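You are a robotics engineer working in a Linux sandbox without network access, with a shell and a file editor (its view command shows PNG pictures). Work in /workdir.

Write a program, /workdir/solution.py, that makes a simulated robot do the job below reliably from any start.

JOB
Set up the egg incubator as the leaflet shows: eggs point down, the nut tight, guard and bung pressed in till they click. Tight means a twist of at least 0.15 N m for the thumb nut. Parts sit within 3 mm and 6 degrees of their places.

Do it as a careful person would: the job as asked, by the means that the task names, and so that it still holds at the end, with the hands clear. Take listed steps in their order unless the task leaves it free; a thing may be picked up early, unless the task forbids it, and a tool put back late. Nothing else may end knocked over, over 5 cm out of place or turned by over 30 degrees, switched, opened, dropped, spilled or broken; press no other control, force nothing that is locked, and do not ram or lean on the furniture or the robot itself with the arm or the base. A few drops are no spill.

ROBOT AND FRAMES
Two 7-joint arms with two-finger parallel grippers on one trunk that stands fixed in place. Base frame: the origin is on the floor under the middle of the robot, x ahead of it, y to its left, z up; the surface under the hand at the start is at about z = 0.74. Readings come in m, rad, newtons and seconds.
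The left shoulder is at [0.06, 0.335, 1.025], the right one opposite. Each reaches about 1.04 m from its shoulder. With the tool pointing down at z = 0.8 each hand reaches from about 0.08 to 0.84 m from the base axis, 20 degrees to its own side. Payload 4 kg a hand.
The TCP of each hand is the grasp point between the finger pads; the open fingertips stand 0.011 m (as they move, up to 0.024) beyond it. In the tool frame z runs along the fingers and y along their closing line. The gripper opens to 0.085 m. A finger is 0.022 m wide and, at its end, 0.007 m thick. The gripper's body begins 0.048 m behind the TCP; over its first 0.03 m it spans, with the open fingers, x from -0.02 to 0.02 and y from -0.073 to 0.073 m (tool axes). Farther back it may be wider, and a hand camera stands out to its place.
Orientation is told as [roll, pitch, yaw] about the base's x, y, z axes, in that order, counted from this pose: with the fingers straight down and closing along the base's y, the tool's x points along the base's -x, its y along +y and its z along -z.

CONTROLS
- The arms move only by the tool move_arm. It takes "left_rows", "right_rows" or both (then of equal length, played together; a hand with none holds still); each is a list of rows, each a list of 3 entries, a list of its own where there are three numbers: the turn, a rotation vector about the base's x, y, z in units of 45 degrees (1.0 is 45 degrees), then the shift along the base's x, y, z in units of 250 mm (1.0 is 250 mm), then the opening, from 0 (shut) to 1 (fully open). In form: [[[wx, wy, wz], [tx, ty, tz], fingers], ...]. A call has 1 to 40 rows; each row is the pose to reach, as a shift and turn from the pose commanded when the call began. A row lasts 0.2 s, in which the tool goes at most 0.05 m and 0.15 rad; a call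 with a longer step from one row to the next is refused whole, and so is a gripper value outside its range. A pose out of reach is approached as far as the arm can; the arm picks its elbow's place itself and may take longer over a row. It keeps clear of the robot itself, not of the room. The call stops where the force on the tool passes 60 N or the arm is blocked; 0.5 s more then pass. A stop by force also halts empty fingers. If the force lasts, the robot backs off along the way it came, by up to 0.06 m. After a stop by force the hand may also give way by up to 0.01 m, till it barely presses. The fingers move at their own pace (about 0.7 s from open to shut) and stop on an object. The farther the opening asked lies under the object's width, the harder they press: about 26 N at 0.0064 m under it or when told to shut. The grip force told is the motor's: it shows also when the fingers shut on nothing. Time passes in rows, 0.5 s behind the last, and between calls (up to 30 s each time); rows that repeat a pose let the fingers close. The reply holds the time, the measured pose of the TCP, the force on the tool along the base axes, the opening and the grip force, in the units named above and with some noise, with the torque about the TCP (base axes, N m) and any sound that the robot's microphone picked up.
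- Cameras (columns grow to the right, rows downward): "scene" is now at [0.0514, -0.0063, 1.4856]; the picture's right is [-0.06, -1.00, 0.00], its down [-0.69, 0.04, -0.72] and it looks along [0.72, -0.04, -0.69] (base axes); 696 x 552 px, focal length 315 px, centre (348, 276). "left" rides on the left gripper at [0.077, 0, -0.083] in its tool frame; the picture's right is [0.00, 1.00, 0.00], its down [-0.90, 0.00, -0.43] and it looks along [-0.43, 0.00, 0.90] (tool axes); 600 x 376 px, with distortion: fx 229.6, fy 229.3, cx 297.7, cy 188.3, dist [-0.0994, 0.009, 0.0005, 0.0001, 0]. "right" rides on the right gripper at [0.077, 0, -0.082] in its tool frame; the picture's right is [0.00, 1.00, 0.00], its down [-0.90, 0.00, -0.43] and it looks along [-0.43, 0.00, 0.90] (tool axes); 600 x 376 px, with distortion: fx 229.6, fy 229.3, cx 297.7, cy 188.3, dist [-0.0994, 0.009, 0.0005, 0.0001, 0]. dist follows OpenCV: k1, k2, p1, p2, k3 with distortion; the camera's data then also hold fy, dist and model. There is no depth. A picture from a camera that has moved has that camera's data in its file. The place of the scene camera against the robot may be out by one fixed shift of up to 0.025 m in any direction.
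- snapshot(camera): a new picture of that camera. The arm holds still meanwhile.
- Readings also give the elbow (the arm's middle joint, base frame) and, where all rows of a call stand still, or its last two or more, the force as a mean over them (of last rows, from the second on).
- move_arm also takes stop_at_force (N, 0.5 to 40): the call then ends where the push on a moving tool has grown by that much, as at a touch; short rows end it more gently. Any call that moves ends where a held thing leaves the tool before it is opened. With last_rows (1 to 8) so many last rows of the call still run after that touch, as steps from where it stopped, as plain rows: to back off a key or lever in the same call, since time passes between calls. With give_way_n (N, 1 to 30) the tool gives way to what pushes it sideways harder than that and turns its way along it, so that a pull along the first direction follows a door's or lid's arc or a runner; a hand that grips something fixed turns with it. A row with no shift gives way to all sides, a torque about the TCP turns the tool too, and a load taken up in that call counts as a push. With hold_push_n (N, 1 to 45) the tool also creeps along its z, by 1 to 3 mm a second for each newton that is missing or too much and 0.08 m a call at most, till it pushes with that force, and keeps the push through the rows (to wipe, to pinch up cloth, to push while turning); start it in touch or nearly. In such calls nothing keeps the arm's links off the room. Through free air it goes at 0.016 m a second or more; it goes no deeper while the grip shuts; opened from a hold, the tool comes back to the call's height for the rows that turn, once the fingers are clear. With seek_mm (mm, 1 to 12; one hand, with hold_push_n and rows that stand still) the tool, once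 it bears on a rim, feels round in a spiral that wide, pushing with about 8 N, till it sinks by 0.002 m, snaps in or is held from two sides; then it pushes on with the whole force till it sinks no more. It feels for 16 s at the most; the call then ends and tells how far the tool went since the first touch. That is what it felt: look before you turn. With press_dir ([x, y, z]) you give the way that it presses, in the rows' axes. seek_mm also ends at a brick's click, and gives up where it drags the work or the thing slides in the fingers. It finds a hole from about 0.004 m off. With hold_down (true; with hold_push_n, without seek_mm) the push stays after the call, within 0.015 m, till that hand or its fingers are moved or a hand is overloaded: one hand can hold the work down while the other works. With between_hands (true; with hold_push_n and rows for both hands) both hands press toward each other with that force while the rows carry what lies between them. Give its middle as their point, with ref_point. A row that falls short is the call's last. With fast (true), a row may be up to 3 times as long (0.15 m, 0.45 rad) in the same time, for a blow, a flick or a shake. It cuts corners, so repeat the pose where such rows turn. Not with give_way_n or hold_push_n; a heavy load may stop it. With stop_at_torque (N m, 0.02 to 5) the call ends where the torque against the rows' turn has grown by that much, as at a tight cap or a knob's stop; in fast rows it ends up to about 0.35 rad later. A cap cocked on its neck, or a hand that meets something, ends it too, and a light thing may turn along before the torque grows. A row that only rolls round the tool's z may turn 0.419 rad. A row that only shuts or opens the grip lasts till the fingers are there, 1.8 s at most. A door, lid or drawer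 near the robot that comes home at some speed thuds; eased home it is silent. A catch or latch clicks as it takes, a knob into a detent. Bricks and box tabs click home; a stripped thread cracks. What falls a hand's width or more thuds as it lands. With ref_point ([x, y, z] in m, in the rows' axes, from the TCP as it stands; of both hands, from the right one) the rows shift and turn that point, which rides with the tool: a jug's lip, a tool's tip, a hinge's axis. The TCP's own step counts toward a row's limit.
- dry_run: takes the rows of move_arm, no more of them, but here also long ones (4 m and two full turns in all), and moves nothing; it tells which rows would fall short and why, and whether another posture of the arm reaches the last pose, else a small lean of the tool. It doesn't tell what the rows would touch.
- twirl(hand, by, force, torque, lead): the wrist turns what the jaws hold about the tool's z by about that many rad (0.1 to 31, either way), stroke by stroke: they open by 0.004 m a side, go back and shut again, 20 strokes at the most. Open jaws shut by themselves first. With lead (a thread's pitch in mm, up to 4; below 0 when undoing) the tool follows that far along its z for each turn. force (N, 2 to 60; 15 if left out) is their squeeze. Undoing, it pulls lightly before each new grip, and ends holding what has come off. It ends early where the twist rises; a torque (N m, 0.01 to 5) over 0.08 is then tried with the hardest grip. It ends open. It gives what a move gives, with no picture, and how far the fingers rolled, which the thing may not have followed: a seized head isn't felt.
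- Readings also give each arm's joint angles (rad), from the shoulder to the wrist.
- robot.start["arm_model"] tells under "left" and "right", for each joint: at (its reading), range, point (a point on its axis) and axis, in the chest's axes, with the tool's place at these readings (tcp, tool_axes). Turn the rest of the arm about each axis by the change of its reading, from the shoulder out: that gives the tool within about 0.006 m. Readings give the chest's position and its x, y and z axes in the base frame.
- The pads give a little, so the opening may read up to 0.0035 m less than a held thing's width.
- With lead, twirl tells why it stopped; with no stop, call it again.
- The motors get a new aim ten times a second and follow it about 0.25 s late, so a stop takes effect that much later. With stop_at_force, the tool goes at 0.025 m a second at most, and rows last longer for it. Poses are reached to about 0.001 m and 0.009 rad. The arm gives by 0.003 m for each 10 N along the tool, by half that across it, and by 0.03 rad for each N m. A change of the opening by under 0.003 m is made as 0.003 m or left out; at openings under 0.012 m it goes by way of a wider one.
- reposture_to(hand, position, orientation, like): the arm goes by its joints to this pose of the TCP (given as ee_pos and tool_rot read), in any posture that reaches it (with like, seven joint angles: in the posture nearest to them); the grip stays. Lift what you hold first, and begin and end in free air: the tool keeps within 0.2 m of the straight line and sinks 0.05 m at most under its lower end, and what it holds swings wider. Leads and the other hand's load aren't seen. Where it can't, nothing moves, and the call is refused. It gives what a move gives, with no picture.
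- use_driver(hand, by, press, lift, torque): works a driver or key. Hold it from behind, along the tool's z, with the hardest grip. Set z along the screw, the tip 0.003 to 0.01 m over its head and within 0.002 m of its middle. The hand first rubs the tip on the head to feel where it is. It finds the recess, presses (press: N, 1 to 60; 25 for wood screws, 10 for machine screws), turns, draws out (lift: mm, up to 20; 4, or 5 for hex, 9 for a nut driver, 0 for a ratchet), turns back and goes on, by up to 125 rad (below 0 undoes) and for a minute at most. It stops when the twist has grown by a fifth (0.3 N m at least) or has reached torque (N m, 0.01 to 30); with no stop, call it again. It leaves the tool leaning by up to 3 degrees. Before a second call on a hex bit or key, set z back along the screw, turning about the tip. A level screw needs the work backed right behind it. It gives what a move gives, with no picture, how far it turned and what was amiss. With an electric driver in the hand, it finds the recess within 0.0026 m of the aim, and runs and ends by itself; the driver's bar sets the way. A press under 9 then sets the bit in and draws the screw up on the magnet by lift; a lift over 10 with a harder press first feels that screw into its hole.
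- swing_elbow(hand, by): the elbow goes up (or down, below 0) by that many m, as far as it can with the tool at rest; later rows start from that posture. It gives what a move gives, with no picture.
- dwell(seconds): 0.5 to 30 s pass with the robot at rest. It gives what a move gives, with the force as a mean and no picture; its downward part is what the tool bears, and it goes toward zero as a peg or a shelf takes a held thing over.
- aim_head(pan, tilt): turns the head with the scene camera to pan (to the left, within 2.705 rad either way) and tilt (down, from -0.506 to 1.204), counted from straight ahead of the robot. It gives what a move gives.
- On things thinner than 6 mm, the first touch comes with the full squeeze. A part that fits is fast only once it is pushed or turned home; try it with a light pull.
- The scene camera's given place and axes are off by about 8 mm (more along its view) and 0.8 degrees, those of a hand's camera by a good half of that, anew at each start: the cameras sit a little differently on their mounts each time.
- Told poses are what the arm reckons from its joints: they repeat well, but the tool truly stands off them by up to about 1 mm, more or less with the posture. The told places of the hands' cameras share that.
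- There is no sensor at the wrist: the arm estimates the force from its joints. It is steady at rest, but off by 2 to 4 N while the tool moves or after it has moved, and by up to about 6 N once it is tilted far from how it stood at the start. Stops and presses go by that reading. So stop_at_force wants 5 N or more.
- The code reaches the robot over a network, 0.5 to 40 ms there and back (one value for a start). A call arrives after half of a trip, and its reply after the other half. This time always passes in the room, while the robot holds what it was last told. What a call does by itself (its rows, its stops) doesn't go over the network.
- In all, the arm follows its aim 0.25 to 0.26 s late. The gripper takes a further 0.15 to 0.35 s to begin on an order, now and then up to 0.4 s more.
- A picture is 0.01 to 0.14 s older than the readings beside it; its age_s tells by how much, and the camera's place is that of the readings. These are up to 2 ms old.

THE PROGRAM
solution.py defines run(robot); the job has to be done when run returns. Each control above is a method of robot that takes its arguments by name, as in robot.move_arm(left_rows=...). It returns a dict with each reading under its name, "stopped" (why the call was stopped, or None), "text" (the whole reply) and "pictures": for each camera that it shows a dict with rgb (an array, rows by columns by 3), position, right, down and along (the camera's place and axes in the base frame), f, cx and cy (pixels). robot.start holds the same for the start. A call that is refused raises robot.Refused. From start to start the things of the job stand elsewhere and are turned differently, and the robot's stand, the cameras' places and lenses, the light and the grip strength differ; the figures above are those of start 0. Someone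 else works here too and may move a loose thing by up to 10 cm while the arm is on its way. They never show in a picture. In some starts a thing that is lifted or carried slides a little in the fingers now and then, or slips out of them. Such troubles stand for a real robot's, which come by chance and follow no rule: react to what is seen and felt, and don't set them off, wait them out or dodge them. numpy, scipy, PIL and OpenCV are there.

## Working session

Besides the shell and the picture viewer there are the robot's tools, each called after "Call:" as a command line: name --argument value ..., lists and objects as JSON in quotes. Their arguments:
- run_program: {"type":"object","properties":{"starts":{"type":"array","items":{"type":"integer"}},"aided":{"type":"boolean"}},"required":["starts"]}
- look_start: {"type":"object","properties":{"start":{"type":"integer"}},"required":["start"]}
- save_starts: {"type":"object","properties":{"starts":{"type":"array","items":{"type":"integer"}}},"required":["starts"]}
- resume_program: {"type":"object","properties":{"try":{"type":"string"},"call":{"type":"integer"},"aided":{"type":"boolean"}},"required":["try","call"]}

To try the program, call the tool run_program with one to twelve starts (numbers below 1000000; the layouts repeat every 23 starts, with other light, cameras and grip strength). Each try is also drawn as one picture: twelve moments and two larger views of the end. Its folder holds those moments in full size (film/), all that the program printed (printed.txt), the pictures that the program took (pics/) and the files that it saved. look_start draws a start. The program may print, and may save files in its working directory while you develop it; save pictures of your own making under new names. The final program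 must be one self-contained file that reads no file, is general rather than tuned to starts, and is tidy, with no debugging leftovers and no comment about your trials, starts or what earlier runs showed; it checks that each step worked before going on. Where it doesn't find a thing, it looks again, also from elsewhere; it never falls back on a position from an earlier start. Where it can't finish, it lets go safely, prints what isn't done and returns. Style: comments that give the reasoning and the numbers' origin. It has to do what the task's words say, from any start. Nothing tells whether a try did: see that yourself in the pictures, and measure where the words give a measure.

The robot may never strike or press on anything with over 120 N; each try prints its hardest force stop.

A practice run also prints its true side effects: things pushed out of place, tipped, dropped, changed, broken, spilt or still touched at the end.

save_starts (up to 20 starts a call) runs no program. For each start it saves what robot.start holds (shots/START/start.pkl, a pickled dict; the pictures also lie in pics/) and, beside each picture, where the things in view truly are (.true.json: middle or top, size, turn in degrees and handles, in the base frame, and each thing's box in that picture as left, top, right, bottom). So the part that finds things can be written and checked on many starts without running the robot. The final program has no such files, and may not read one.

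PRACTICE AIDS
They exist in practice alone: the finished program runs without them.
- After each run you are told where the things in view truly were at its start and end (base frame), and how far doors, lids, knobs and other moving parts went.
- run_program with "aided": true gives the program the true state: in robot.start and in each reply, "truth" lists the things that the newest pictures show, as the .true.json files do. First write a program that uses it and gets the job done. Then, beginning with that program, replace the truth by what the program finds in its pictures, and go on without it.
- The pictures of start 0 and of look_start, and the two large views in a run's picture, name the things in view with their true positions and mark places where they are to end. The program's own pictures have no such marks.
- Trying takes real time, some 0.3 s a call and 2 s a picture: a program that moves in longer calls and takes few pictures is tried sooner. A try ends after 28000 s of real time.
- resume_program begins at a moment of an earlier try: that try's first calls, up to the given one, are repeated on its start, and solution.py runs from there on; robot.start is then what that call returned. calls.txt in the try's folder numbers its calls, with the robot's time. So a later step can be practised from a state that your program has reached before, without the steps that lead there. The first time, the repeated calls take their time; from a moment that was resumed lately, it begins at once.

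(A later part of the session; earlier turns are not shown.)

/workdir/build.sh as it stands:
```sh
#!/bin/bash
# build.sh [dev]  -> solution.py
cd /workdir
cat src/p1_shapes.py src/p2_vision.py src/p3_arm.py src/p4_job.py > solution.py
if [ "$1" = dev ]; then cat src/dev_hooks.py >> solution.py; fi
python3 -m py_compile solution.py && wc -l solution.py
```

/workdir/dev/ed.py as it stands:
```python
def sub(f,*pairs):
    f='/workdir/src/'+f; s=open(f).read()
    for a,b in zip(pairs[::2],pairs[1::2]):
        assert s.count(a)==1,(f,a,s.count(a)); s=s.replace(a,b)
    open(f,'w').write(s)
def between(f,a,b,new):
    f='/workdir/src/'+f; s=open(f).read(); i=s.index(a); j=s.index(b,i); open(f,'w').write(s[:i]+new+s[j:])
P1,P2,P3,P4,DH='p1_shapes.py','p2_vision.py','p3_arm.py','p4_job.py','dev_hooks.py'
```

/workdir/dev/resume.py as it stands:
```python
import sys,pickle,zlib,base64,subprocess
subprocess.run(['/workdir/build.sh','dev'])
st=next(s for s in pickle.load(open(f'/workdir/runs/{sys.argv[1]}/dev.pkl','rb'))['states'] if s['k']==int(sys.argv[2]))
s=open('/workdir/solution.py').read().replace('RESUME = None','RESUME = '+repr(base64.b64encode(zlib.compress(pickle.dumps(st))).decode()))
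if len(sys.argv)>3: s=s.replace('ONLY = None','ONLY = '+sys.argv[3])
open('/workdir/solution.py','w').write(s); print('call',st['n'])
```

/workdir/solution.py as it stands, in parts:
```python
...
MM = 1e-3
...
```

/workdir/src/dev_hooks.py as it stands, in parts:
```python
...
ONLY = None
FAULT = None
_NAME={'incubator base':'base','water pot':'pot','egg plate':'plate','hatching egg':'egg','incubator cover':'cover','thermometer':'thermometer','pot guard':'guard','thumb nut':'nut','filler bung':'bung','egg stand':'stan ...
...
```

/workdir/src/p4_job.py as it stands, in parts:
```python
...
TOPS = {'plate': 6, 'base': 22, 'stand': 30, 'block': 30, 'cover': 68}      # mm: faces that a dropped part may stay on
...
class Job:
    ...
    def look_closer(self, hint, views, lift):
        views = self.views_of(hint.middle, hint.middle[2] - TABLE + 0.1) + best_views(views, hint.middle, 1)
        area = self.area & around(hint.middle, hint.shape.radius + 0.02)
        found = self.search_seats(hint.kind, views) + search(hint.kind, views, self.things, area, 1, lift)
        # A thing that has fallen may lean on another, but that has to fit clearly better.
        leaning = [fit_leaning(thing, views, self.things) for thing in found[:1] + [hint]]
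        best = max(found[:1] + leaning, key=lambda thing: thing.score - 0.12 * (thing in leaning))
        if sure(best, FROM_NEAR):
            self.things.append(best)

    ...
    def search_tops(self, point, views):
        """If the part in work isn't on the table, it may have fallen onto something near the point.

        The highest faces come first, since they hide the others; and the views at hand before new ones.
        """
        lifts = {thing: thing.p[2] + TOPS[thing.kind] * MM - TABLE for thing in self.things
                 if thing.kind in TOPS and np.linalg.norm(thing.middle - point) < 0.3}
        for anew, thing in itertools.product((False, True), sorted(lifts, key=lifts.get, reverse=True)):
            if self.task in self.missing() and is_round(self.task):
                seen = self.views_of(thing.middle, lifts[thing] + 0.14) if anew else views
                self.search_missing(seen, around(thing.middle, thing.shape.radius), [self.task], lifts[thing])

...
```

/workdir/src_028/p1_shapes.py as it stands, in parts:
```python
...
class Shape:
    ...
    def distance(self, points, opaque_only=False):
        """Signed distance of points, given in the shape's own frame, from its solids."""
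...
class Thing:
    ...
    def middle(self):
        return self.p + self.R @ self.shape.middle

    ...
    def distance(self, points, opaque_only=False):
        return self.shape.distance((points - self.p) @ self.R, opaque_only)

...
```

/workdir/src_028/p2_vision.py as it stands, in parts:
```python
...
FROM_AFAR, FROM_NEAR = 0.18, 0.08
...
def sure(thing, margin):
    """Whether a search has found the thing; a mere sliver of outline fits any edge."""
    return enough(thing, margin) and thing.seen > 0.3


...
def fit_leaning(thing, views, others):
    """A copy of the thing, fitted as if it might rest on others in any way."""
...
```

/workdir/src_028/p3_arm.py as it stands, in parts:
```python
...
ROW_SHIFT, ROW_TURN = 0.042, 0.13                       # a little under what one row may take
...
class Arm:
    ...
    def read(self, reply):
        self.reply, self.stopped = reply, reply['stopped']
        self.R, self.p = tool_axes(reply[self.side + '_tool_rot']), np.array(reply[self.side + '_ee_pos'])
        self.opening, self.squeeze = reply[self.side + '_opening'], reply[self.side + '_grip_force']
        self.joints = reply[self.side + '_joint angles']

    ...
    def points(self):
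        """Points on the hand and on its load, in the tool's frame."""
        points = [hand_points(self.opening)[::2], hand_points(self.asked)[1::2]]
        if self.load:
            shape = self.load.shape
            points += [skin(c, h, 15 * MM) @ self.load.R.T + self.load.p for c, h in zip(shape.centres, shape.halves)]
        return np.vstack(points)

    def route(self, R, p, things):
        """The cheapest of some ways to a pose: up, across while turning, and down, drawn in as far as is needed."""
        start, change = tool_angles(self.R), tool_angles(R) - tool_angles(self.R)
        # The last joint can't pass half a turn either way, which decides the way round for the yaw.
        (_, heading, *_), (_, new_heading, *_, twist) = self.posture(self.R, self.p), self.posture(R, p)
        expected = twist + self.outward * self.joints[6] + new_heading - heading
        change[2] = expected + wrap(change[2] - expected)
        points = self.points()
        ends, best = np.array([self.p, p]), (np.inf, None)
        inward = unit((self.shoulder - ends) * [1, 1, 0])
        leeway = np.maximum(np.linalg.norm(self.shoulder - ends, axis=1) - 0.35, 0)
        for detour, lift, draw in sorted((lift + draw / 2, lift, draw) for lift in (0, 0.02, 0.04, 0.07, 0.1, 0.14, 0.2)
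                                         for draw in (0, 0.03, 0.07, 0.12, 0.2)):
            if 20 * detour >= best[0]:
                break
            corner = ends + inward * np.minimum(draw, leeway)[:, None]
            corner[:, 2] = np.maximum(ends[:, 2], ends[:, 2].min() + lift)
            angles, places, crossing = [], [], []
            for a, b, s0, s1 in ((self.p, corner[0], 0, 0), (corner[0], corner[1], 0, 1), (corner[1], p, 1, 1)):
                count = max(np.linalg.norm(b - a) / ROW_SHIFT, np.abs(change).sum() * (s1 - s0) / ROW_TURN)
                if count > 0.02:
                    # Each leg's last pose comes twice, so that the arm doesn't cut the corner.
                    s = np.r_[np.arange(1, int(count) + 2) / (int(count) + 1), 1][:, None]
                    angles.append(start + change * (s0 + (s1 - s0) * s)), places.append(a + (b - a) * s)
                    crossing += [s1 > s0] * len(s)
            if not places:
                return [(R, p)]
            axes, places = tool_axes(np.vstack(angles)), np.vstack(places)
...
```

```bash
cd /workdir && grep -H 'CLOSER' runs/*/log.txt | grep -v 'None$' | sed -e 's#runs/##; s#/log.txt:##' | awk '{ $3=""; print }' | sed 's/CLOSER//' | cut -c1-175 | tail -90
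```

```text
017_start12 235   egg:0.91(596.2,-442.2,754.8) t79.0 err(-1.2,0.9,0.1) T79 -> egg:0.94(596.1,-442.1,754.8) t79.0 err(-1.2,0.9,0.1) T79
017_start22 194   egg:0.88(476.9,-166.4,754.8) t79.0 err(-0.4,1.1,0.1) T79 -> egg:0.89(477.6,-167.0,754.8) t79.0 err(-0.3,0.7,0.1) T79
017_start22 221   egg:0.89(365.5,-290.7,754.8) t79.0 err(-0.2,1.3,0.1) T79 -> egg:0.91(365.4,-291.0,754.8) t79.0 err(-0.2,1.1,0.1) T79
017_start22 344   egg:0.91(753.0,-252.8,754.8) t79.0 err(-0.4,0.8,0.1) T79 -> egg:0.92(753.2,-252.8,754.8) t79.0 err(-0.4,0.8,0.1) T79
017_start22 387   egg:0.85(701.0,-185.5,786.8) t138.0 err(-0.2,0.0,0.2) T138 -> egg:0.87(700.8,-185.1,786.8) t138.0 err(-0.3,0.2,0.2) T138
017_start22 425   egg:0.88(702.2,-199.1,786.8) t138.0 err(-0.1,0.3,0.2) T138 -> egg:0.89(702.2,-198.6,786.8) t138.0 err(0.1,0.4,0.2) T138
017_start27 229   egg:0.90(528.1,-383.0,767.4) t102.0 err(-1.1,1.0,-0.3) T102 -> egg:0.90(528.5,-383.0,767.4) t102.0 err(-1.0,0.6,-0.3) T102
017_start30 264   egg:0.90(729.2,-178.2,754.8) t79.0 err(-0.3,0.8,0.1) T79 -> egg:0.93(729.1,-178.3,754.8) t79.0 err(-0.2,0.7,0.1) T79
017_start30 427   bung:0.48(707.9,0.6,762.4) t0.0 err(-27.1,104.6,22.4) T0 -> bung:0.93(585.9,-1.8,855.3) t0.7 err(-70.0,78.1,5.3) T0
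017_start30 515   thermometer:0.47(284.9,-289.6,755.0) t90.0 err(1.2,-0.3,5.0) T69 -> thermometer:0.52(280.3,-292.6,755.0) t90.0 err(-3.2,-1.5,5.0) T69
017_start30 552   thermometer:0.46(290.4,-289.5,755.0) t90.0 err(6.3,-2.9,5.0) T69 -> thermometer:0.77(285.2,-289.0,742.7) t70.3 err(0.1,-0.1,0.6) T69
017_start38 41   thermometer:0.35(848.9,557.2,755.0) t90.0 err(-53.1,933.2,0.0) T90 -> thermometer:0.66(910.8,515.9,755.0) t90.0
017_start38 196   nut:0.63(471.1,4.8,753.0) t90.0 err(1.3,-1.0,1.0) T90 -> nut:0.65(471.2,4.9,753.0) t90.0 err(1.5,-1.0,1.0) T90
017_start38 218   nut:0.61(471.3,4.5,753.0) t90.0 err(1.5,-1.3,1.0) T90 -> nut:0.58(471.2,4.6,753.0) t90.0 err(1.4,-1.1,1.0) T90
017_start38 318   nut:0.63(477.4,-3.6,753.0) t90.0 err(5.2,2.5,1.0) T90 -> nut:0.69(453.3,-7.3,753.0) t90.0 err(1.1,-1.6,1.0) T90
017_start38 514   egg:0.56(630.6,28.2,772.1) t1.2 err(2.0,1.5,-0.2) T32 -> egg:0.75(619.7,14.6,777.0) t32.1 err(0.0,-1.0,0.5) T32
017_start38 576   egg:0.89(796.2,-216.5,796.0) t180.0 err(-0.8,-1.5,0.3) T180 -> egg:0.89(796.1,-216.5,796.0) t180.0 err(-0.9,-1.5,0.3) T180
017_start381270 2831.8  thermometer:0.43(531.5,58.7,755.0) t90.0 err(-404.9,450.2,0.0) T90 -> thermometer:0.52(650.1,-454.4,742.7) t6.2
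017_start381474 3310.9  thermometer:0.37(703.1,-153.1,864.8) t90.0 err(-233.2,238.5,109.8) T90 -> thermometer:0.52(584.4,-473.9,864.8) t90.0 err(-317.1,-103.2,109.8) T90
018_start0 37   thermometer:0.72(520.9,-512.7,754.5) t90.0 err(-0.7,-0.7,-0.5) T90 -> thermometer:0.77(521.7,-512.9,754.5) t90.0 err(0.4,-1.0,-0.5) T90
018_start13 37   thermometer:0.75(748.0,-187.9,754.5) t90.0 err(2.1,0.5,-0.5) T90 -> thermometer:0.68(747.2,-187.6,754.5) t90.0 err(1.4,0.2,-0.5) T90
018_start13 125   bung:0.49(586.0,71.4,753.3) t90.0 err(0.7,4.4,3.3) T0 -> bung:0.50(586.5,58.0,740.0) t0.0 err(0.5,1.0,0.0) T0
018_start15 37   thermometer:0.68(915.4,-351.2,754.5) t90.0 err(2.4,-0.4,-0.5) T90 -> thermometer:0.71(914.9,-351.1,754.5) t90.0 err(2.5,0.0,-0.5) T90
018_start15 57   egg:0.85(413.9,-122.6,786.8) t138.0 err(-0.2,0.4,0.2) T138 -> egg:0.88(413.9,-123.0,786.8) t138.0 err(-0.1,0.2,0.2) T138
018_start15 131   bung:0.73(500.5,132.4,760.0) t180.0 err(-3.5,-0.6,0.0) T0 -> bung:0.74(503.7,134.1,740.0) t0.0 err(-0.3,1.1,0.0) T0
018_start18 37   thermometer:0.73(541.5,-521.8,786.7) t180.0 err(-1.5,1.2,0.2) T180 -> thermometer:0.77(542.8,-522.1,786.7) t180.0 err(-0.2,0.9,0.2) T180
018_start2 37   thermometer:0.82(821.3,-391.0,754.5) t90.0 err(0.8,-1.2,-0.5) T90 -> thermometer:0.69(821.2,-390.3,754.5) t90.0 err(0.6,-0.9,-0.5) T90
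018_start3 38   thermometer:0.81(625.0,-586.7,754.5) t90.0 err(0.2,-1.7,-0.5) T90 -> thermometer:0.74(624.4,-586.8,754.5) t90.0 err(0.1,-1.6,-0.5) T90
018_start3 125   pot:0.58(673.7,54.7,740.0) t0.0 err(-1.3,0.7,0.0) T0 -> pot:0.61(672.4,55.3,739.7) t3.5 err(-1.6,0.9,-0.4) T0
018_start3 134   nut:0.77(502.8,-158.3,774.2) t90.0 err(-64.2,-228.7,23.2) T0 -> nut:0.79(502.2,-148.4,774.2) t90.0 err(-64.8,-220.8,23.2) T0
018_start8 38   egg:0.82(758.7,-539.9,767.4) t102.0 err(-0.7,1.6,2.7) T79 -> egg:0.89(765.7,-539.8,754.8) t79.0 err(-0.2,1.0,1.1) T79
018_start8 43   egg:0.76(728.5,-617.7,754.8) t79.0 err(-0.4,-0.2,0.1) T79 -> egg:0.92(728.4,-616.6,754.8) t79.0 err(0.2,0.4,0.1) T79
018_start8 47   thermometer:0.75(587.7,-263.9,754.5) t90.0 err(-0.2,-0.4,-0.5) T90 -> thermometer:0.79(587.2,-264.2,754.5) t90.0 err(-0.2,-0.4,-0.5) T90
018_start8 140   nut:0.56(618.3,243.7,830.0) t180.0 err(52.3,204.7,68.0) T0 -> nut:0.59(618.8,243.9,830.0) t180.0 err(52.8,204.9,68.0) T0
019_start12 37   thermometer:0.73(612.7,-537.1,754.5) t90.0 err(-1.9,-1.9,-0.5) T90 -> thermometer:0.70(612.8,-535.8,754.5) t90.0 err(-1.7,-0.7,-0.5) T90
019_start12 74   egg:0.90(460.9,-324.7,767.4) t102.0 err(-1.0,-0.4,-0.3) T102 -> egg:0.88(461.2,-324.9,767.4) t102.0 err(-0.7,-0.6,-0.3) T102
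019_start12 211   thermometer:0.74(597.4,-528.1,754.5) t90.0 err(-2.1,-0.1,0.5) T90 -> thermometer:0.76(597.9,-528.3,754.5) t90.0 err(-1.6,-0.4,0.5) T90
019_start38 37   thermometer:0.63(913.1,-352.1,754.5) t90.0 err(0.2,-1.2,-0.5) T90 -> thermometer:0.69(913.5,-352.8,754.5) t90.0 err(1.2,-1.6,-0.5) T90
019_start38 74   egg:0.87(535.8,-466.1,767.4) t102.0 err(-1.4,-1.1,-0.3) T102 -> egg:0.86(535.9,-466.1,767.4) t102.0 err(-1.4,-1.1,-0.3) T102
019_start8 38   egg:0.82(758.5,-539.8,767.4) t102.0 err(-0.9,1.7,2.7) T79 -> egg:0.90(765.8,-539.6,754.8) t79.0 err(-0.2,1.2,1.1) T79
019_start8 43   egg:0.78(728.8,-616.8,754.8) t79.0 err(-0.2,0.8,0.1) T79 -> egg:0.92(728.2,-616.5,754.8) t79.0 err(-0.1,0.5,0.1) T79
019_start8 47   thermometer:0.75(587.6,-263.7,754.5) t90.0 err(-0.4,-0.2,-0.5) T90 -> thermometer:0.79(587.1,-264.1,754.5) t90.0 err(-0.3,-0.3,-0.5) T90
019_start8 83   egg:0.85(726.6,-620.2,754.8) t79.0 err(0.5,1.5,1.1) T79 -> egg:0.88(726.5,-620.6,754.8) t79.0 err(0.5,1.0,1.1) T79
019_start8 195   thermometer:0.77(585.6,-261.5,741.1) t68.0 err(-0.2,-1.0,-0.1) T69 -> thermometer:0.72(585.7,-261.8,741.1) t68.0 err(-0.1,-1.2,-0.1) T69
019_start8 210   thermometer:0.73(585.4,-261.5,741.1) t68.0 err(-0.3,-0.9,-0.1) T69 -> thermometer:0.75(585.1,-261.8,741.1) t68.0 err(-0.4,-1.1,-0.1) T69
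019_start9 37   egg:0.84(813.1,-256.1,754.8) t79.0 err(0.0,-1.0,1.1) T79 -> egg:0.90(813.1,-256.1,754.8) t79.0 err(0.1,-1.1,1.1) T79
019_start9 42   thermometer:0.72(628.7,-530.7,754.5) t90.0 err(-1.6,-1.6,-0.5) T90 -> thermometer:0.75(628.4,-529.7,754.5) t90.0 err(-1.7,-0.4,-0.5) T90
019_start9 79   egg:0.92(815.5,-256.5,754.8) t79.0 err(0.3,-1.4,0.1) T79 -> egg:0.90(815.7,-256.2,754.8) t79.0 err(0.5,-1.0,0.1) T79
019_start9 193   thermometer:0.68(582.4,-506.6,786.7) t180.0 err(-0.6,0.4,0.2) T180 -> thermometer:0.74(582.9,-507.1,786.7) t180.0 err(-0.1,-0.1,0.2) T180
020_start100 54   egg:0.79(766.1,-538.4,754.8) t79.0 -> egg:0.84(766.4,-538.8,754.8) t79.0
020_start100 59   egg:0.79(729.3,-616.4,754.8) t79.0 -> egg:0.92(728.8,-615.8,754.8) t79.0
020_start100 63   thermometer:0.78(586.7,-263.9,754.5) t90.0 -> thermometer:0.78(587.2,-263.7,754.5) t90.0
020_start100 238   egg:0.87(505.8,-429.8,754.8) t79.0 -> egg:0.87(506.1,-429.6,754.8) t79.0
020_start101 37   egg:0.81(812.9,-254.9,754.8) t79.0 -> egg:0.87(813.0,-255.3,754.8) t79.0
020_start101 42   thermometer:0.71(628.7,-529.4,754.5) t90.0 -> thermometer:0.77(628.8,-528.9,754.5) t90.0
020_start101 178   egg:0.90(542.7,-468.1,754.8) t79.0 -> egg:0.94(543.3,-468.0,754.8) t79.0
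020_start102 37   thermometer:0.61(883.6,-579.4,754.5) t90.0 -> thermometer:0.62(885.7,-578.3,754.5) t90.0
020_start103 36   thermometer:0.68(784.4,-90.0,754.5) t90.0 -> thermometer:0.61(783.4,-89.8,754.5) t90.0
020_start104 37   thermometer:0.70(613.7,-535.6,754.5) t90.0 -> thermometer:0.73(613.4,-535.6,754.5) t90.0
020_start105 38   thermometer:0.73(747.5,-187.4,754.5) t90.0 -> thermometer:0.57(746.9,-186.7,754.5) t90.0
024_start106 40   thermometer:0.78(348.5,-104.1,754.5) t90.0 -> thermometer:0.68(349.1,-104.1,754.5) t90.0
024_start107 39   thermometer:0.65(915.0,-352.2,754.5) t90.0 -> thermometer:0.67(915.2,-352.1,754.5) t90.0
024_start108 39   thermometer:0.65(569.7,-560.2,754.5) t90.0 -> thermometer:0.66(569.8,-559.6,754.5) t90.0
024_start109 39   thermometer:0.64(601.6,-365.6,744.0) t0.0 -> thermometer:0.65(600.4,-364.6,744.0) t0.0
024_start110 39   thermometer:0.72(541.8,-521.7,786.7) t180.0 -> thermometer:0.78(542.7,-521.9,786.7) t180.0
024_start111 39   thermometer:0.75(755.7,-612.8,754.5) t90.0 -> thermometer:0.73(755.3,-612.2,754.5) t90.0
027_start112 39   thermometer:0.70(805.7,-251.1,754.5) t90.0 -> thermometer:0.63(805.4,-250.6,754.5) t90.0
027_start113 39   thermometer:0.81(485.3,-508.8,754.5) t90.0 -> thermometer:0.79(485.6,-508.1,754.5) t90.0
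027_start114 39   thermometer:0.71(587.2,-642.9,754.5) t90.0 -> thermometer:0.73(586.9,-642.3,754.5) t90.0
027_start114 267   egg:0.91(771.1,-579.2,754.8) t79.0 -> egg:0.93(771.2,-579.3,754.8) t79.0
027_start115 39   thermometer:0.71(520.5,-512.9,754.5) t90.0 -> thermometer:0.74(520.8,-513.2,754.5) t90.0
027_start116 38   thermometer:0.68(582.3,-70.3,754.5) t90.0 -> thermometer:0.61(582.2,-69.6,754.5) t90.0
027_start117 39   egg:0.58(680.4,-378.2,752.0) t0.0 -> egg:0.72(680.2,-378.2,752.0) t0.0
027_start117 44   thermometer:0.63(821.5,-388.6,754.5) t90.0 -> thermometer:0.61(820.5,-388.8,754.5) t90.0
028_start118 39   thermometer:0.79(624.7,-586.2,754.5) t90.0 -> thermometer:0.76(624.0,-586.4,754.5) t90.0
028_start119 39   thermometer:0.77(481.1,-567.5,754.5) t90.0 -> thermometer:0.67(481.7,-566.4,754.5) t90.0
028_start119 191   egg:0.83(339.3,-213.7,754.8) t79.0 -> egg:0.85(339.6,-213.8,754.8) t79.0
028_start120 39   thermometer:0.76(850.9,-257.6,754.5) t90.0 -> thermometer:0.68(850.5,-258.3,754.5) t90.0
028_start120 309   bung:0.72(756.9,430.1,753.3) t90.0 -> bung:0.76(751.9,410.0,753.3) t90.0
028_start120 343   bung:0.69(579.4,227.0,760.0) t180.0 -> bung:0.66(579.3,227.4,760.0) t180.0
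028_start121 38   thermometer:0.61(603.1,-315.2,754.5) t90.0 -> thermometer:0.75(603.6,-314.1,754.5) t90.0
028_start122 39   thermometer:0.72(513.2,-551.1,754.5) t90.0 -> thermometer:0.67(513.0,-551.0,754.5) t90.0
028_start122 252   egg:0.92(825.7,-388.9,754.8) t79.0 -> egg:0.91(826.1,-388.9,754.8) t79.0
028_start122 458   thermometer:0.43(591.0,-99.7,864.4) t90.0 -> thermometer:0.73(563.8,-230.7,864.4) t90.0
028_start123 40   egg:0.83(763.4,-538.6,754.8) t79.0 -> egg:0.87(766.1,-539.6,754.8) t79.0
028_start123 45   egg:0.80(727.8,-615.9,754.8) t79.0 -> egg:0.93(728.3,-616.6,754.8) t79.0
028_start123 49   thermometer:0.72(587.2,-264.5,754.5) t90.0 -> thermometer:0.81(587.2,-264.5,754.5) t90.0
029_start122 381   thermometer:0.73(571.5,-264.0,741.1) t68.0 -> thermometer:0.78(571.3,-263.4,741.1) t68.0
030_start122 466   thermometer:0.45(632.4,-427.4,771.1) t68.0 -> thermometer:0.63(646.5,-335.3,743.7) t49.7
030_start122 501   thermometer:0.59(669.6,-62.1,803.2) t90.0 -> thermometer:0.56(660.5,-60.9,789.7) t87.4
```

```bash
cd /workdir && grep -H 'CLOSER' runs/*/log.txt | grep -v 'None$' | sed -e 's#runs/##; s#/log.txt:##' | grep -E -- '-> (cover|plate|guard|pot)' | sed 's/CLOSER//' | cut -c1-200; echo; grep -H -E 'thing (cover|plate)' runs/*/log.txt | grep -vE ' t[01]\.[0-9]' | sed -e 's#runs/##; s#/log.txt:##' | cut -c1-140 | head -20
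```

```text
016_start19  37   69.8  plate:0.53(422.3,-275.5,740.0) t0.0 err(0.3,0.5,0.0) T0 dy-0.4 -> plate:0.88(421.8,-276.1,740.0) t0.0 err(-0.2,-0.1,0.0) T0 dy-0.7
018_start3 125  251.9  pot:0.58(673.7,54.7,740.0) t0.0 err(-1.3,0.7,0.0) T0 -> pot:0.61(672.4,55.3,739.7) t3.5 err(-1.6,0.9,-0.4) T0

018_start0  74  134.1    thing cover:0.76(667.5,136.5,777.0) t16.5 err(0.0,-0.6,0.2) T17 dy-0.3
018_start0  90  180.4    thing cover:0.75(653.0,64.8,777.6) t20.5 err(-0.9,0.0,-0.2) T21 dy-0.1
018_start13 125  258.0    thing cover:0.77(536.9,33.4,774.2) t13.5 err(-0.1,-0.4,0.0) T13 dy0.3
018_start15  72  145.8    thing plate:0.81(669.4,-35.1,797.0) t9.6 err(-0.2,1.1,-1.2) T10 dy0.4
018_start15 163  332.0    thing cover:0.70(669.6,78.9,764.9) t20.0 err(-0.6,0.2,-0.7) T20 dy0.7
018_start18  67  129.2    thing plate:0.72(475.0,-243.1,773.8) t20.2 err(-1.1,0.4,-0.2) T21 dy0.1
018_start18 109  219.6    thing cover:0.76(497.5,51.5,765.0) t19.8 err(0.4,0.4,-0.6) T20 dy0.4
018_start3  68  124.3    thing plate:0.62(551.3,-234.0,767.3) t23.9 err(-0.4,0.1,-0.1) T24 dy-0.6
018_start3 134  275.4    thing cover:0.66(593.9,11.4,782.3) t16.3 err(-0.8,-0.3,-0.5) T16 dy0.2
018_start8  62  124.1    thing plate:0.74(441.0,-163.0,795.8) t9.2 err(-0.9,0.2,-0.4) T10 dy-0.2
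018_start8  99  194.5    thing cover:0.74(565.2,51.9,771.9) t12.0 err(-0.3,0.1,-0.1) T12 dy0.1
018_start8 157  332.9    thing cover:0.80(558.2,94.6,766.4) t10.3 err(-0.2,0.5,-0.3) T10 dy-0.4
```

```bash
cd /workdir && cat > /tmp/e.py <<'E'
exec(open('/workdir/dev/ed.py').read())
sub(P4,'''        # A thing that has fallen may lean on another, but that has to fit clearly better.
        leaning = [fit_leaning(thing, views, self.things) for thing in found[:1] + [hint]]
        best = max(found[:1] + leaning, key=lambda thing: thing.score - 0.12 * (thing in leaning))
        if sure(best, FROM_NEAR):
''','''        # A thing that has fallen may lean on another. So free a pose also fits by chance, and has to do better.
        leaning = [fit_leaning(thing, views, self.things) for thing in found[:1] + [hint]]
        best = max(found[:1] + leaning, key=lambda thing: thing.score - 0.11 * (thing in leaning))
        if sure(best, FROM_NEAR + 0.11 * (best in leaning)):
''',
"if thing.kind in TOPS and np.linalg.norm(thing.middle - point) < 0.3}",
"if thing.kind in TOPS and thing.distance(np.r_[point[:2], thing.middle[2]]) < 0.1}")
sub(P3,'''        points = self.points()
        ends, best''','''        points = self.points()
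        slow = 2 if self.load else 1        # a load goes at 0.1 m/s, since one that slips out rolls on at its speed
        ends, best''',
"count = max(np.linalg.norm(b - a) / ROW_SHIFT, np.abs(change).sum() * (s1 - s0) / ROW_TURN)",
"count = max(slow * np.linalg.norm(b - a) / ROW_SHIFT, np.abs(change).sum() * (s1 - s0) / ROW_TURN)")
E
python3 /tmp/e.py && awk 'length>120' src/p*.py; grep -n "def route" -A42 src/p3_arm.py | tail -22
```

```text
213-                if count > 0.02:
214-                    # Each leg's last pose comes twice, so that the arm doesn't cut the corner.
215-                    s = np.r_[np.arange(1, int(count) + 2) / (int(count) + 1), 1][:, None]
216-                    angles.append(start + change * (s0 + (s1 - s0) * s)), places.append(a + (b - a) * s)
217-                    crossing += [s1 > s0] * len(s)
218-            if not places:
219-                return [(R, p)]
220-            axes, places = tool_axes(np.vstack(angles)), np.vstack(places)
221-            span, _, upper, _, roll, bend, _ = self.posture(axes, places)
222-            gap, height = clearance(axes, places, points, things)
223-            # Something may have been moved unseen, so the way across passes over the tallest loose thing, an egg.
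224-            low = height[crossing].min(initial=1)
225-            cost = (20 * detour + 40 * np.exp(-gap.min() / (8 * MM)) + 8 * np.exp(-gap / (10 * MM)).sum()
226-                    + 8 * ramp(low, 80 * MM, 50 * MM) + 100 * max(0.1 - upper.min(), 0)       # see unwind
227-                    + 10 * ramp(span, 0.715, 0.74).max() ** 2 + 50 * (span > 0.735).sum()
228-                    + 10 * ramp(bend, 1.85, 2.05).max() ** 2 + 10 * ramp(bend * np.cos(roll), 0.5, 0.1).max() ** 2)
229-            if gap.min() > 2 * MM and cost < best[0]:
230-                best = cost, list(zip(axes, places))
231-        if best[1] is None:
232-            raise Trouble(f'there is no free way for the {self.side} hand')
233-        return best[1]
234-
```

```bash
cd /workdir && cat > /tmp/e.py <<'E'
exec(open('/workdir/dev/ed.py').read())
sub(P3,"8 * np.exp(-gap / (10 * MM)).sum()\n","8 * np.exp(-gap / (10 * MM)).sum() / slow\n")
E
python3 /tmp/e.py && awk 'length>120' src/p*.py; python3 dev/resume.py 028_start120 12 && sed -i "s/^FAULT = None/FAULT = dict(drop=1,tilt=0,steps=[12,13],rows=[999])/" solution.py; python3 dev/resume.py 028_start121 12;  sed -i "s/^FAULT = None/FAULT = dict(drop=1,tilt=0,steps=[12,13],rows=[999],repeat=2)/" solution.py; grep -n '^FAULT' solution.py
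```

```text
2049 solution.py
call 290
2049 solution.py
call 290
1914:FAULT = dict(drop=1,tilt=0,steps=[12,13],rows=[999],repeat=2)
```

Call:
resume_program --try "028_start121" --call 290

```text
start 121: the program ran to its end; ended at 998 s after 171 calls; force stops 0; side effects: none; picture: runs/031_start121/film.png
truly, at the start (base frame, m): incubator base middle [0.54, 0.008, 0.772], turned -89.0 degrees; water pot middle [0.354, 0.115, 0.758], turned 156.0 degrees; egg plate middle [0.387, -0.279, 0.757], turned 171.0 degrees; hatching egg middle [0.752, 0.021, 0.768], turned 51.0 degrees; hatching egg middle [0.546, -0.443, 0.768], turned 19.0 degrees; hatching egg middle [0.641, -0.486, 0.768], turned 94.0 degrees; hatching egg middle [0.727, -0.152, 0.768], turned 85.0 degrees; hatching egg middle [0.82, -0.351, 0.768], turned 131.0 degrees; hatching egg middle [0.731, -0.056, 0.768], turned 123.0 degrees; incubator cover middle [0.532, 0.401, 0.784], turned -57.0 degrees; thermometer middle [0.599, -0.292, 0.755], turned -168.0 degrees; pot guard middle [0.683, 0.15, 0.752], turned -101.0 degrees; thumb nut middle [0.669, 0.212, 0.751], turned 170.0 degrees; filler bung middle [0.726, 0.247, 0.75], turned -42.0 degrees
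truly, at the end (base frame, m): incubator base middle [0.54, 0.008, 0.772], turned -89.0 degrees; water pot middle [0.538, 0.107, 0.78], turned -82.0 degrees; egg plate middle [0.542, -0.022, 0.799], turned -89.0 degrees; hatching egg middle [0.572, 0.041, 0.798], turned -37.0 degrees; hatching egg middle [0.51, -0.023, 0.798], turned 124.0 degrees; hatching egg middle [0.574, -0.021, 0.798], turned -156.0 degrees; hatching egg middle [0.511, -0.085, 0.798], turned -124.0 degrees; hatching egg middle [0.575, -0.083, 0.798], turned -93.0 degrees; hatching egg middle [0.508, 0.039, 0.798], turned -177.0 degrees; incubator cover middle [0.54, 0.008, 0.826], turned -89.0 degrees; thermometer middle [0.542, -0.087, 0.839], turned 106.0 degrees; pot guard middle [0.538, 0.107, 0.804], turned -145.0 degrees; thumb nut middle [0.542, -0.053, 0.799], turned -32.0 degrees; filler bung middle [0.538, 0.108, 0.854], turned -31.0 degrees; thermometer block middle [0.64, -0.425, 0.755], turned -90.0 degrees
Setback: something is in the way of the bung.
Setback: something is in the way of the bung.
Setback: something is in the way of the thermometer.
Setback: something is in the way of putting the thermometer down.
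done sim 994 cpu 30 real 790
```

```bash
cd /workdir && cat runs/031_start121/log.txt | grep -v ' look ' | grep -v 'thing ' | grep -E 'heard|FAULT|PRINT|CLOSER|PLAN|STEP|inspect|lower' | cut -c1-200 | head -70
```

```text
 290    0.0 STEP 12 the bung cpu 1 real 509
 290    0.0 PLAN bung (726.2,245.9,740.0) left cost 0.6 w 27 room 12 Seat (538.6,108.0,844.0) t0 0.7s
 300  664.5 FAULT drop bung
 309  683.1 PLAN bung (518.0,77.7,850.0) left cost 1.4 w 27 room 12 Seat (538.6,107.8,844.0) t0 1.1s
 320  705.4 FAULT drop bung
 329  723.0 PLAN bung (552.2,88.8,850.0) left cost 1.4 w 27 room 12 Seat (538.4,107.8,844.0) t0 1.1s
 346  752.0 lower bung True before (-0.5,-0.1,11.3) (-0.1,0.0,-0.2) after (0.3,-0.2,6.0) F (-0.7,0.5,0.7) 
 350  754.8 inspect bung:0.83(538.3,107.7,851.6) t0.5 off seat (0.2,-0.3,7.7) dyaw 0.0
 356  766.8    . move_ l 30 {'stop_at_force': 30} (537.2,109.3,887.6) (0.5,0.3,-150.0) F (-2.3,0.9,-0.3) op 0.0 32.5 q   stopped in row 29 (left hand): the force on the tool changed by as much as was 
 357  768.5 STEP 13 the thermometer cpu 10 real 614
 357  768.5 PLAN thermometer (603.6,-314.1,754.5) right cost 8.7 w 30 room 12 Seat (542.4,-87.0,817.0) t0 0.4s
 368  788.0 FAULT drop thermometer
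 369  791.0    . move_ r 10  (559.6,-103.5,899.0) (0.3,-52.6,106.2) F (-1.6,-2.0,3.2) op 40.5 0.1 q (0.3,1.0,0.6,1.4,-1.2,1.7,-0.7)  left the tool (dev) ['heard: thud']
 381  821.3 CLOSER thermometer:0.45(360.2,114.3,741.1) t68.0 -> None
 385  831.1 CLOSER thermometer:0.35(823.9,53.7,754.5) t90.0 -> None
 389  840.2 CLOSER thermometer:0.35(677.9,148.6,754.5) t90.0 -> None
 397  862.4 CLOSER thermometer:0.77(828.9,-139.0,754.5) t90.0 -> thermometer:0.70(828.1,-138.5,754.5) t90.0
 397  862.4 PLAN thermometer (828.1,-138.5,754.5) right cost 15.4 w 3 room 12 Thing (520.0,-220.3,754.5) t90 1.2s
 408  883.8 FAULT drop thermometer
 420  909.4 CLOSER thermometer:0.74(492.8,-136.3,754.5) t90.0 -> thermometer:0.67(492.8,-136.4,754.5) t90.0
 420  909.4 PLAN thermometer (492.8,-136.4,754.5) right cost 13.0 w 30 room 12 Thing (520.0,-220.3,754.5) t90 1.5s
 435  939.5 PLAN thermometer (520.0,-220.3,754.5) right cost 7.6 w 30 room 12 Seat (543.3,-86.8,816.9) t0 0.3s
 453  978.1 lower thermometer True before (-0.2,-0.3,36.0) (-0.1,-0.1,0.0) after (-0.0,-0.3,7.0) F (-0.8,-1.2,3.2) 
 460  994.5 inspect thermometer:0.57(541.8,-87.3,816.2) t0.6 off seat (-1.5,-0.6,-1.2) dyaw -0.0
 460  994.5 PRINT done sim 994 cpu 30 real 790
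```

```bash
cd /workdir && ./build.sh dev && grep -n '^FAULT\|^RESUME\|^ONLY' solution.py
```

```text
2049 solution.py
1912:RESUME = None
1913:ONLY = None
1914:FAULT = None
```

Call:
run_program --starts '[124,125,126,127,128,129]'

```text
start 124: the program ran to its end; ended at 101 s after 63 calls; force stops 0; side effects: none; picture: runs/032_start124/film.png
truly, at the start (base frame, m): incubator base middle [0.675, -0.109, 0.772], turned -169.0 degrees; water pot middle [0.456, 0.01, 0.758], turned 73.0 degrees; egg plate middle [0.508, -0.365, 0.757], turned 14.0 degrees; hatching egg middle [0.668, -0.309, 0.768], turned -168.0 degrees; hatching egg middle [0.792, -0.375, 0.78], turned -90.0 degrees; hatching egg middle [0.767, -0.509, 0.768], turned 100.0 degrees; hatching egg middle [0.81, -0.228, 0.759], turned 3.0 degrees; hatching egg middle [0.665, -0.593, 0.768], turned -74.0 degrees; hatching egg middle [0.761, -0.587, 0.768], turned 109.0 degrees; incubator cover middle [0.705, 0.257, 0.784], turned 173.0 degrees; thermometer middle [0.609, -0.519, 0.755], turned -117.0 degrees; pot guard middle [0.377, -0.02, 0.752], turned 112.0 degrees; thumb nut middle [0.593, 0.031, 0.751], turned -131.0 degrees; filler bung middle [0.533, 0.086, 0.75], turned 93.0 degrees
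truly, at the end (base frame, m): incubator base middle [0.675, -0.109, 0.772], turned -169.0 degrees; water pot middle [0.456, 0.01, 0.758], turned 73.0 degrees; egg plate middle [0.508, -0.365, 0.757], turned 14.0 degrees; hatching egg middle [0.668, -0.309, 0.768], turned -168.0 degrees; hatching egg middle [0.792, -0.375, 0.78], turned -90.0 degrees; hatching egg middle [0.767, -0.509, 0.768], turned 100.0 degrees; hatching egg middle [0.81, -0.228, 0.759], turned 3.0 degrees; hatching egg middle [0.665, -0.593, 0.768], turned -74.0 degrees; hatching egg middle [0.761, -0.587, 0.768], turned 109.0 degrees; incubator cover middle [0.705, 0.257, 0.784], turned 173.0 degrees; thermometer middle [0.609, -0.519, 0.755], turned -117.0 degrees; pot guard middle [0.377, -0.02, 0.752], turned 112.0 degrees; thumb nut middle [0.593, 0.031, 0.751], turned -131.0 degrees; filler bung middle [0.533, 0.086, 0.75], turned 93.0 degrees; thermometer block middle [0.69, -0.525, 0.755], turned -90.0 degrees; cage block middle [0.57, 0.925, 0.755], turned -90.0 degrees
Stopped: the base is nowhere to be seen at finding the parts

start 125: the program ran to its end; ended at 773 s after 352 calls; force stops 0; side effects: none; picture: runs/032_start125/film.png
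truly, at the start (base frame, m): incubator base middle [0.509, -0.101, 0.772], turned 168.0 degrees; water pot middle [0.474, 0.064, 0.758], turned -134.0 degrees; egg plate middle [0.473, -0.562, 0.757], turned -99.0 degrees; hatching egg middle [0.549, -0.269, 0.768], turned -65.0 degrees; hatching egg middle [0.661, -0.299, 0.768], turned 29.0 degrees; hatching egg middle [0.45, -0.379, 0.768], turned -153.0 degrees; hatching egg middle [0.772, -0.328, 0.768], turned -151.0 degrees; hatching egg middle [0.746, -0.191, 0.768], turned -87.0 degrees; hatching egg middle [0.548, -0.356, 0.768], turned -14.0 degrees; incubator cover middle [0.591, 0.29, 0.784], turned 51.0 degrees; thermometer middle [0.874, -0.557, 0.755], turned -149.0 degrees; pot guard middle [0.59, 0.064, 0.752], turned -113.0 degrees; thumb nut middle [0.703, 0.017, 0.751], turned -132.0 degrees; filler bung middle [0.681, 0.105, 0.75], turned -170.0 degrees
truly, at the end (base frame, m): incubator base middle [0.509, -0.102, 0.772], turned 168.0 degrees; water pot middle [0.607, -0.123, 0.78], turned 124.0 degrees; egg plate middle [0.479, -0.096, 0.799], turned 168.0 degrees; hatching egg middle [0.546, -0.078, 0.798], turned 13.0 degrees; hatching egg middle [0.472, -0.127, 0.798], turned -132.0 degrees; hatching egg middle [0.425, -0.051, 0.798], turned 90.0 degrees; hatching egg middle [0.533, -0.14, 0.798], turned -88.0 degrees; hatching egg middle [0.412, -0.114, 0.798], turned 170.0 degrees; hatching egg middle [0.486, -0.065, 0.798], turned 153.0 degrees; incubator cover middle [0.509, -0.102, 0.826], turned 168.0 degrees; thermometer middle [0.417, -0.081, 0.839], turned -147.0 degrees; pot guard middle [0.607, -0.123, 0.804], turned -94.0 degrees; thumb nut middle [0.449, -0.089, 0.799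], turned -134.0 degrees; filler bung middle [0.607, -0.123, 0.854], turned 89.0 degrees; thermometer block middle [0.64, -0.575, 0.755], turned -90.0 degrees; cage block middle [0.52, 0.875, 0.755], turned -90.0 degrees
Setback: the nut is not between the fingers.
done sim 770 cpu 53 real 672

start 126: the program ran to its end; ended at 877 s after 420 calls; force stops 0; side effects: none; picture: runs/032_start126/film.png
truly, at the start (base frame, m): incubator base middle [0.51, -0.037, 0.772], turned 5.0 degrees; water pot middle [0.714, 0.081, 0.758], turned 5.0 degrees; egg plate middle [0.437, -0.272, 0.757], turned 54.0 degrees; hatching egg middle [0.71, -0.415, 0.768], turned -159.0 degrees; hatching egg middle [0.791, -0.295, 0.768], turned 56.0 degrees; hatching egg middle [0.808, -0.374, 0.768], turned -172.0 degrees; hatching egg middle [0.629, -0.201, 0.768], turned 33.0 degrees; hatching egg middle [0.704, -0.04, 0.768], turned -92.0 degrees; hatching egg middle [0.615, -0.322, 0.768], turned -104.0 degrees; incubator cover middle [0.474, 0.409, 0.784], turned -113.0 degrees; thermometer middle [0.765, -0.104, 0.755], turned -50.0 degrees; pot guard middle [0.669, 0.164, 0.752], turned -104.0 degrees; thumb nut middle [0.518, 0.109, 0.751], turned -51.0 degrees; filler bung middle [0.775, 0.164, 0.75], turned -176.0 degrees; egg stand middle [0.71, -0.275, 0.755], turned -90.0 degrees; thermometer block middle [0.64, -0.425, 0.755], turned -90.0 degrees
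truly, at the end (base frame, m): incubator base middle [0.51, -0.037, 0.772], turned 5.0 degrees; water pot middle [0.411, -0.046, 0.78], turned -140.0 degrees; egg plate middle [0.54, -0.034, 0.799], turned 5.0 degrees; hatching egg middle [0.481, -0.071, 0.798], turned 160.0 degrees; hatching egg middle [0.599, 0.003, 0.798], turned 107.0 degrees; hatching egg middle [0.475, -0.008, 0.798], turned 163.0 degrees; hatching egg middle [0.604, -0.06, 0.798], turned 8.0 degrees; hatching egg middle [0.537, -0.002, 0.798], turned -162.0 degrees; hatching egg middle [0.543, -0.066, 0.798], turned -100.0 degrees; incubator cover middle [0.511, -0.038, 0.826], turned 5.0 degrees; thermometer middle [0.605, -0.031, 0.839], turned -176.0 degrees; pot guard middle [0.411, -0.046, 0.804], turned -128.0 degrees; thumb nut middle [0.571, -0.032, 0.799], turned 143.0 degrees; filler bung middle [0.411, -0.047, 0.854], turned -42.0 degrees; thermometer block middle [0.64, -0.425, 0.755], turned -90.0 degrees
Setback: the plate is not between the fingers.
Setback: the bung is not where it was.
done sim 872 cpu 66 real 804

start 127: the program ran to its end; ended at 762 s after 360 calls; force stops 0; side effects: none; picture: runs/032_start127/film.png
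truly, at the start (base frame, m): incubator base middle [0.586, -0.143, 0.772], turned -90.0 degrees; water pot middle [0.449, -0.095, 0.758], turned -106.0 degrees; egg plate middle [0.454, -0.483, 0.757], turned 13.0 degrees; hatching egg middle [0.765, -0.069, 0.768], turned -136.0 degrees; hatching egg middle [0.711, -0.559, 0.768], turned 42.0 degrees; hatching egg middle [0.814, -0.474, 0.768], turned 1.0 degrees; hatching egg middle [0.462, -0.322, 0.768], turned -180.0 degrees; hatching egg middle [0.623, -0.428, 0.768], turned -118.0 degrees; hatching egg middle [0.816, -0.541, 0.768], turned -44.0 degrees; incubator cover middle [0.69, 0.218, 0.784], turned -172.0 degrees; thermometer middle [0.602, -0.555, 0.755], turned -33.0 degrees; pot guard middle [0.744, -0.191, 0.752], turned -37.0 degrees; thumb nut middle [0.746, -0.263, 0.751], turned 72.0 degrees; filler bung middle [0.48, 0.041, 0.75], turned 149.0 degrees; thermometer block middle [0.64, -0.575, 0.755], turned -90.0 degrees
truly, at the end (base frame, m): incubator base middle [0.586, -0.144, 0.772], turned -90.0 degrees; water pot middle [0.586, -0.044, 0.78], turned -15.0 degrees; egg plate middle [0.585, -0.174, 0.799], turned -90.0 degrees; hatching egg middle [0.553, -0.112, 0.798], turned -45.0 degrees; hatching egg middle [0.618, -0.235, 0.798], turned -62.0 degrees; hatching egg middle [0.554, -0.236, 0.798], turned 61.0 degrees; hatching egg middle [0.553, -0.174, 0.798], turned -90.0 degrees; hatching egg middle [0.617, -0.173, 0.798], turned -103.0 degrees; hatching egg middle [0.617, -0.111, 0.798], turned -105.0 degrees; incubator cover middle [0.585, -0.143, 0.826], turned -90.0 degrees; thermometer middle [0.585, -0.238, 0.839], turned -166.0 degrees; pot guard middle [0.586,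 -0.044, 0.804], turned -13.0 degrees; thumb nut middle [0.586, -0.205, 0.799], turned 39.0 degrees; filler bung middle [0.584, -0.043, 0.854], turned -46.0 degrees; thermometer block middle [0.64, -0.575, 0.755], turned -90.0 degrees; cage block middle [0.52, 0.875, 0.755], turned -90.0 degrees
Setback: the guard is not between the fingers.
done sim 757 cpu 50 real 703

start 128: the program ran to its end; ended at 809 s after 369 calls; force stops 0; side effects: none; picture: runs/032_start128/film.png
truly, at the start (base frame, m): incubator base middle [0.508, -0.16, 0.772], turned 98.0 degrees; water pot middle [0.502, 0.038, 0.758], turned -26.0 degrees; egg plate middle [0.527, -0.432, 0.757], turned -83.0 degrees; hatching egg middle [0.734, -0.574, 0.768], turned -14.0 degrees; hatching egg middle [0.569, -0.58, 0.768], turned 109.0 degrees; hatching egg middle [0.803, -0.535, 0.768], turned 151.0 degrees; hatching egg middle [0.68, -0.289, 0.768], turned -95.0 degrees; hatching egg middle [0.81, -0.46, 0.768], turned 7.0 degrees; hatching egg middle [0.688, -0.228, 0.768], turned 179.0 degrees; incubator cover middle [0.579, 0.27, 0.784], turned 4.0 degrees; thermometer middle [0.769, -0.184, 0.755], turned 101.0 degrees; pot guard middle [0.711, 0.094, 0.752], turned 53.0 degrees; thumb nut middle [0.657, -0.013, 0.751], turned -167.0 degrees; filler bung middle [0.586, 0.057, 0.75], turned -135.0 degrees; egg stand middle [0.71, -0.425, 0.755], turned -90.0 degrees; thermometer block middle [0.64, -0.575, 0.755], turned -90.0 degrees
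truly, at the end (base frame, m): incubator base middle [0.508, -0.16, 0.772], turned 98.0 degrees; water pot middle [0.522, -0.259, 0.78], turned -3.0 degrees; egg plate middle [0.504, -0.131, 0.799], turned 98.0 degrees; hatching egg middle [0.464, -0.074, 0.798], turned 143.0 degrees; hatching egg middle [0.535, -0.126, 0.798], turned 116.0 degrees; hatching egg middle [0.481, -0.197, 0.798], turned -127.0 degrees; hatching egg middle [0.544, -0.188, 0.798], turned 92.0 degrees; hatching egg middle [0.527, -0.065, 0.798], turned 61.0 degrees; hatching egg middle [0.472, -0.135, 0.798], turned -67.0 degrees; incubator cover middle [0.508, -0.16, 0.826], turned 98.0 degrees; thermometer middle [0.494, -0.066, 0.839], turned -22.0 degrees; pot guard middle [0.522, -0.259, 0.804], turned -46.0 degrees; thumb nut middle [0.499, -0.1, 0.799], turned 169.0 degrees; filler bung middle [0.522, -0.259, 0.854], turned 173.0 degrees; thermometer block middle [0.64, -0.575, 0.755], turned -90.0 degrees; cage block middle [0.52, 0.875, 0.755], turned -90.0 degrees
Setback: the guard is not between the fingers.
done sim 804 cpu 53 real 721

start 129: the program ran to its end; ended at 797 s after 361 calls; force stops 0; side effects: none; picture: runs/032_start129/film.png
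truly, at the start (base frame, m): incubator base middle [0.581, -0.009, 0.772], turned -94.0 degrees; water pot middle [0.7, 0.196, 0.758], turned 162.0 degrees; egg plate middle [0.47, -0.348, 0.757], turned 130.0 degrees; hatching egg middle [0.825, -0.376, 0.768], turned -90.0 degrees; hatching egg middle [0.782, -0.017, 0.768], turned 26.0 degrees; hatching egg middle [0.726, -0.122, 0.768], turned 86.0 degrees; hatching egg middle [0.701, -0.437, 0.768], turned 176.0 degrees; hatching egg middle [0.437, -0.107, 0.768], turned 30.0 degrees; hatching egg middle [0.682, -0.351, 0.78], turned -84.0 degrees; incubator cover middle [0.563, 0.369, 0.784], turned 26.0 degrees; thermometer middle [0.327, -0.104, 0.755], turned -93.0 degrees; pot guard middle [0.434, 0.186, 0.752], turned 49.0 degrees; thumb nut middle [0.702, -0.028, 0.751], turned 110.0 degrees; filler bung middle [0.61, 0.186, 0.75], turned -41.0 degrees; egg stand middle [0.707, -0.286, 0.755], turned -84.0 degrees; thermometer block middle [0.64, -0.425, 0.755], turned -90.0 degrees
truly, at the end (base frame, m): incubator base middle [0.581, -0.009, 0.772], turned -94.0 degrees; water pot middle [0.588, 0.09, 0.78], turned -7.0 degrees; egg plate middle [0.58, -0.039, 0.799], turned -93.0 degrees; hatching egg middle [0.544, -0.099, 0.798], turned -48.0 degrees; hatching egg middle [0.615, 0.021, 0.798], turned -66.0 degrees; hatching egg middle [0.551, 0.025, 0.798], turned 174.0 degrees; hatching egg middle [0.612, -0.041, 0.798], turned -142.0 degrees; hatching egg middle [0.548, -0.037, 0.798], turned 27.0 degrees; hatching egg middle [0.608, -0.103, 0.798], turned 137.0 degrees; incubator cover middle [0.581, -0.009, 0.826], turned -93.0 degrees; thermometer middle [0.576, -0.104, 0.839], turned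 -152.0 degrees; pot guard middle [0.588, 0.09, 0.804], turned 164.0 degrees; thumb nut middle [0.577, -0.07, 0.799], turned 135.0 degrees; filler bung middle [0.587, 0.091, 0.854], turned 150.0 degrees; thermometer block middle [0.64, -0.425, 0.755], turned -90.0 degrees
done sim 792 cpu 56 real 708
```

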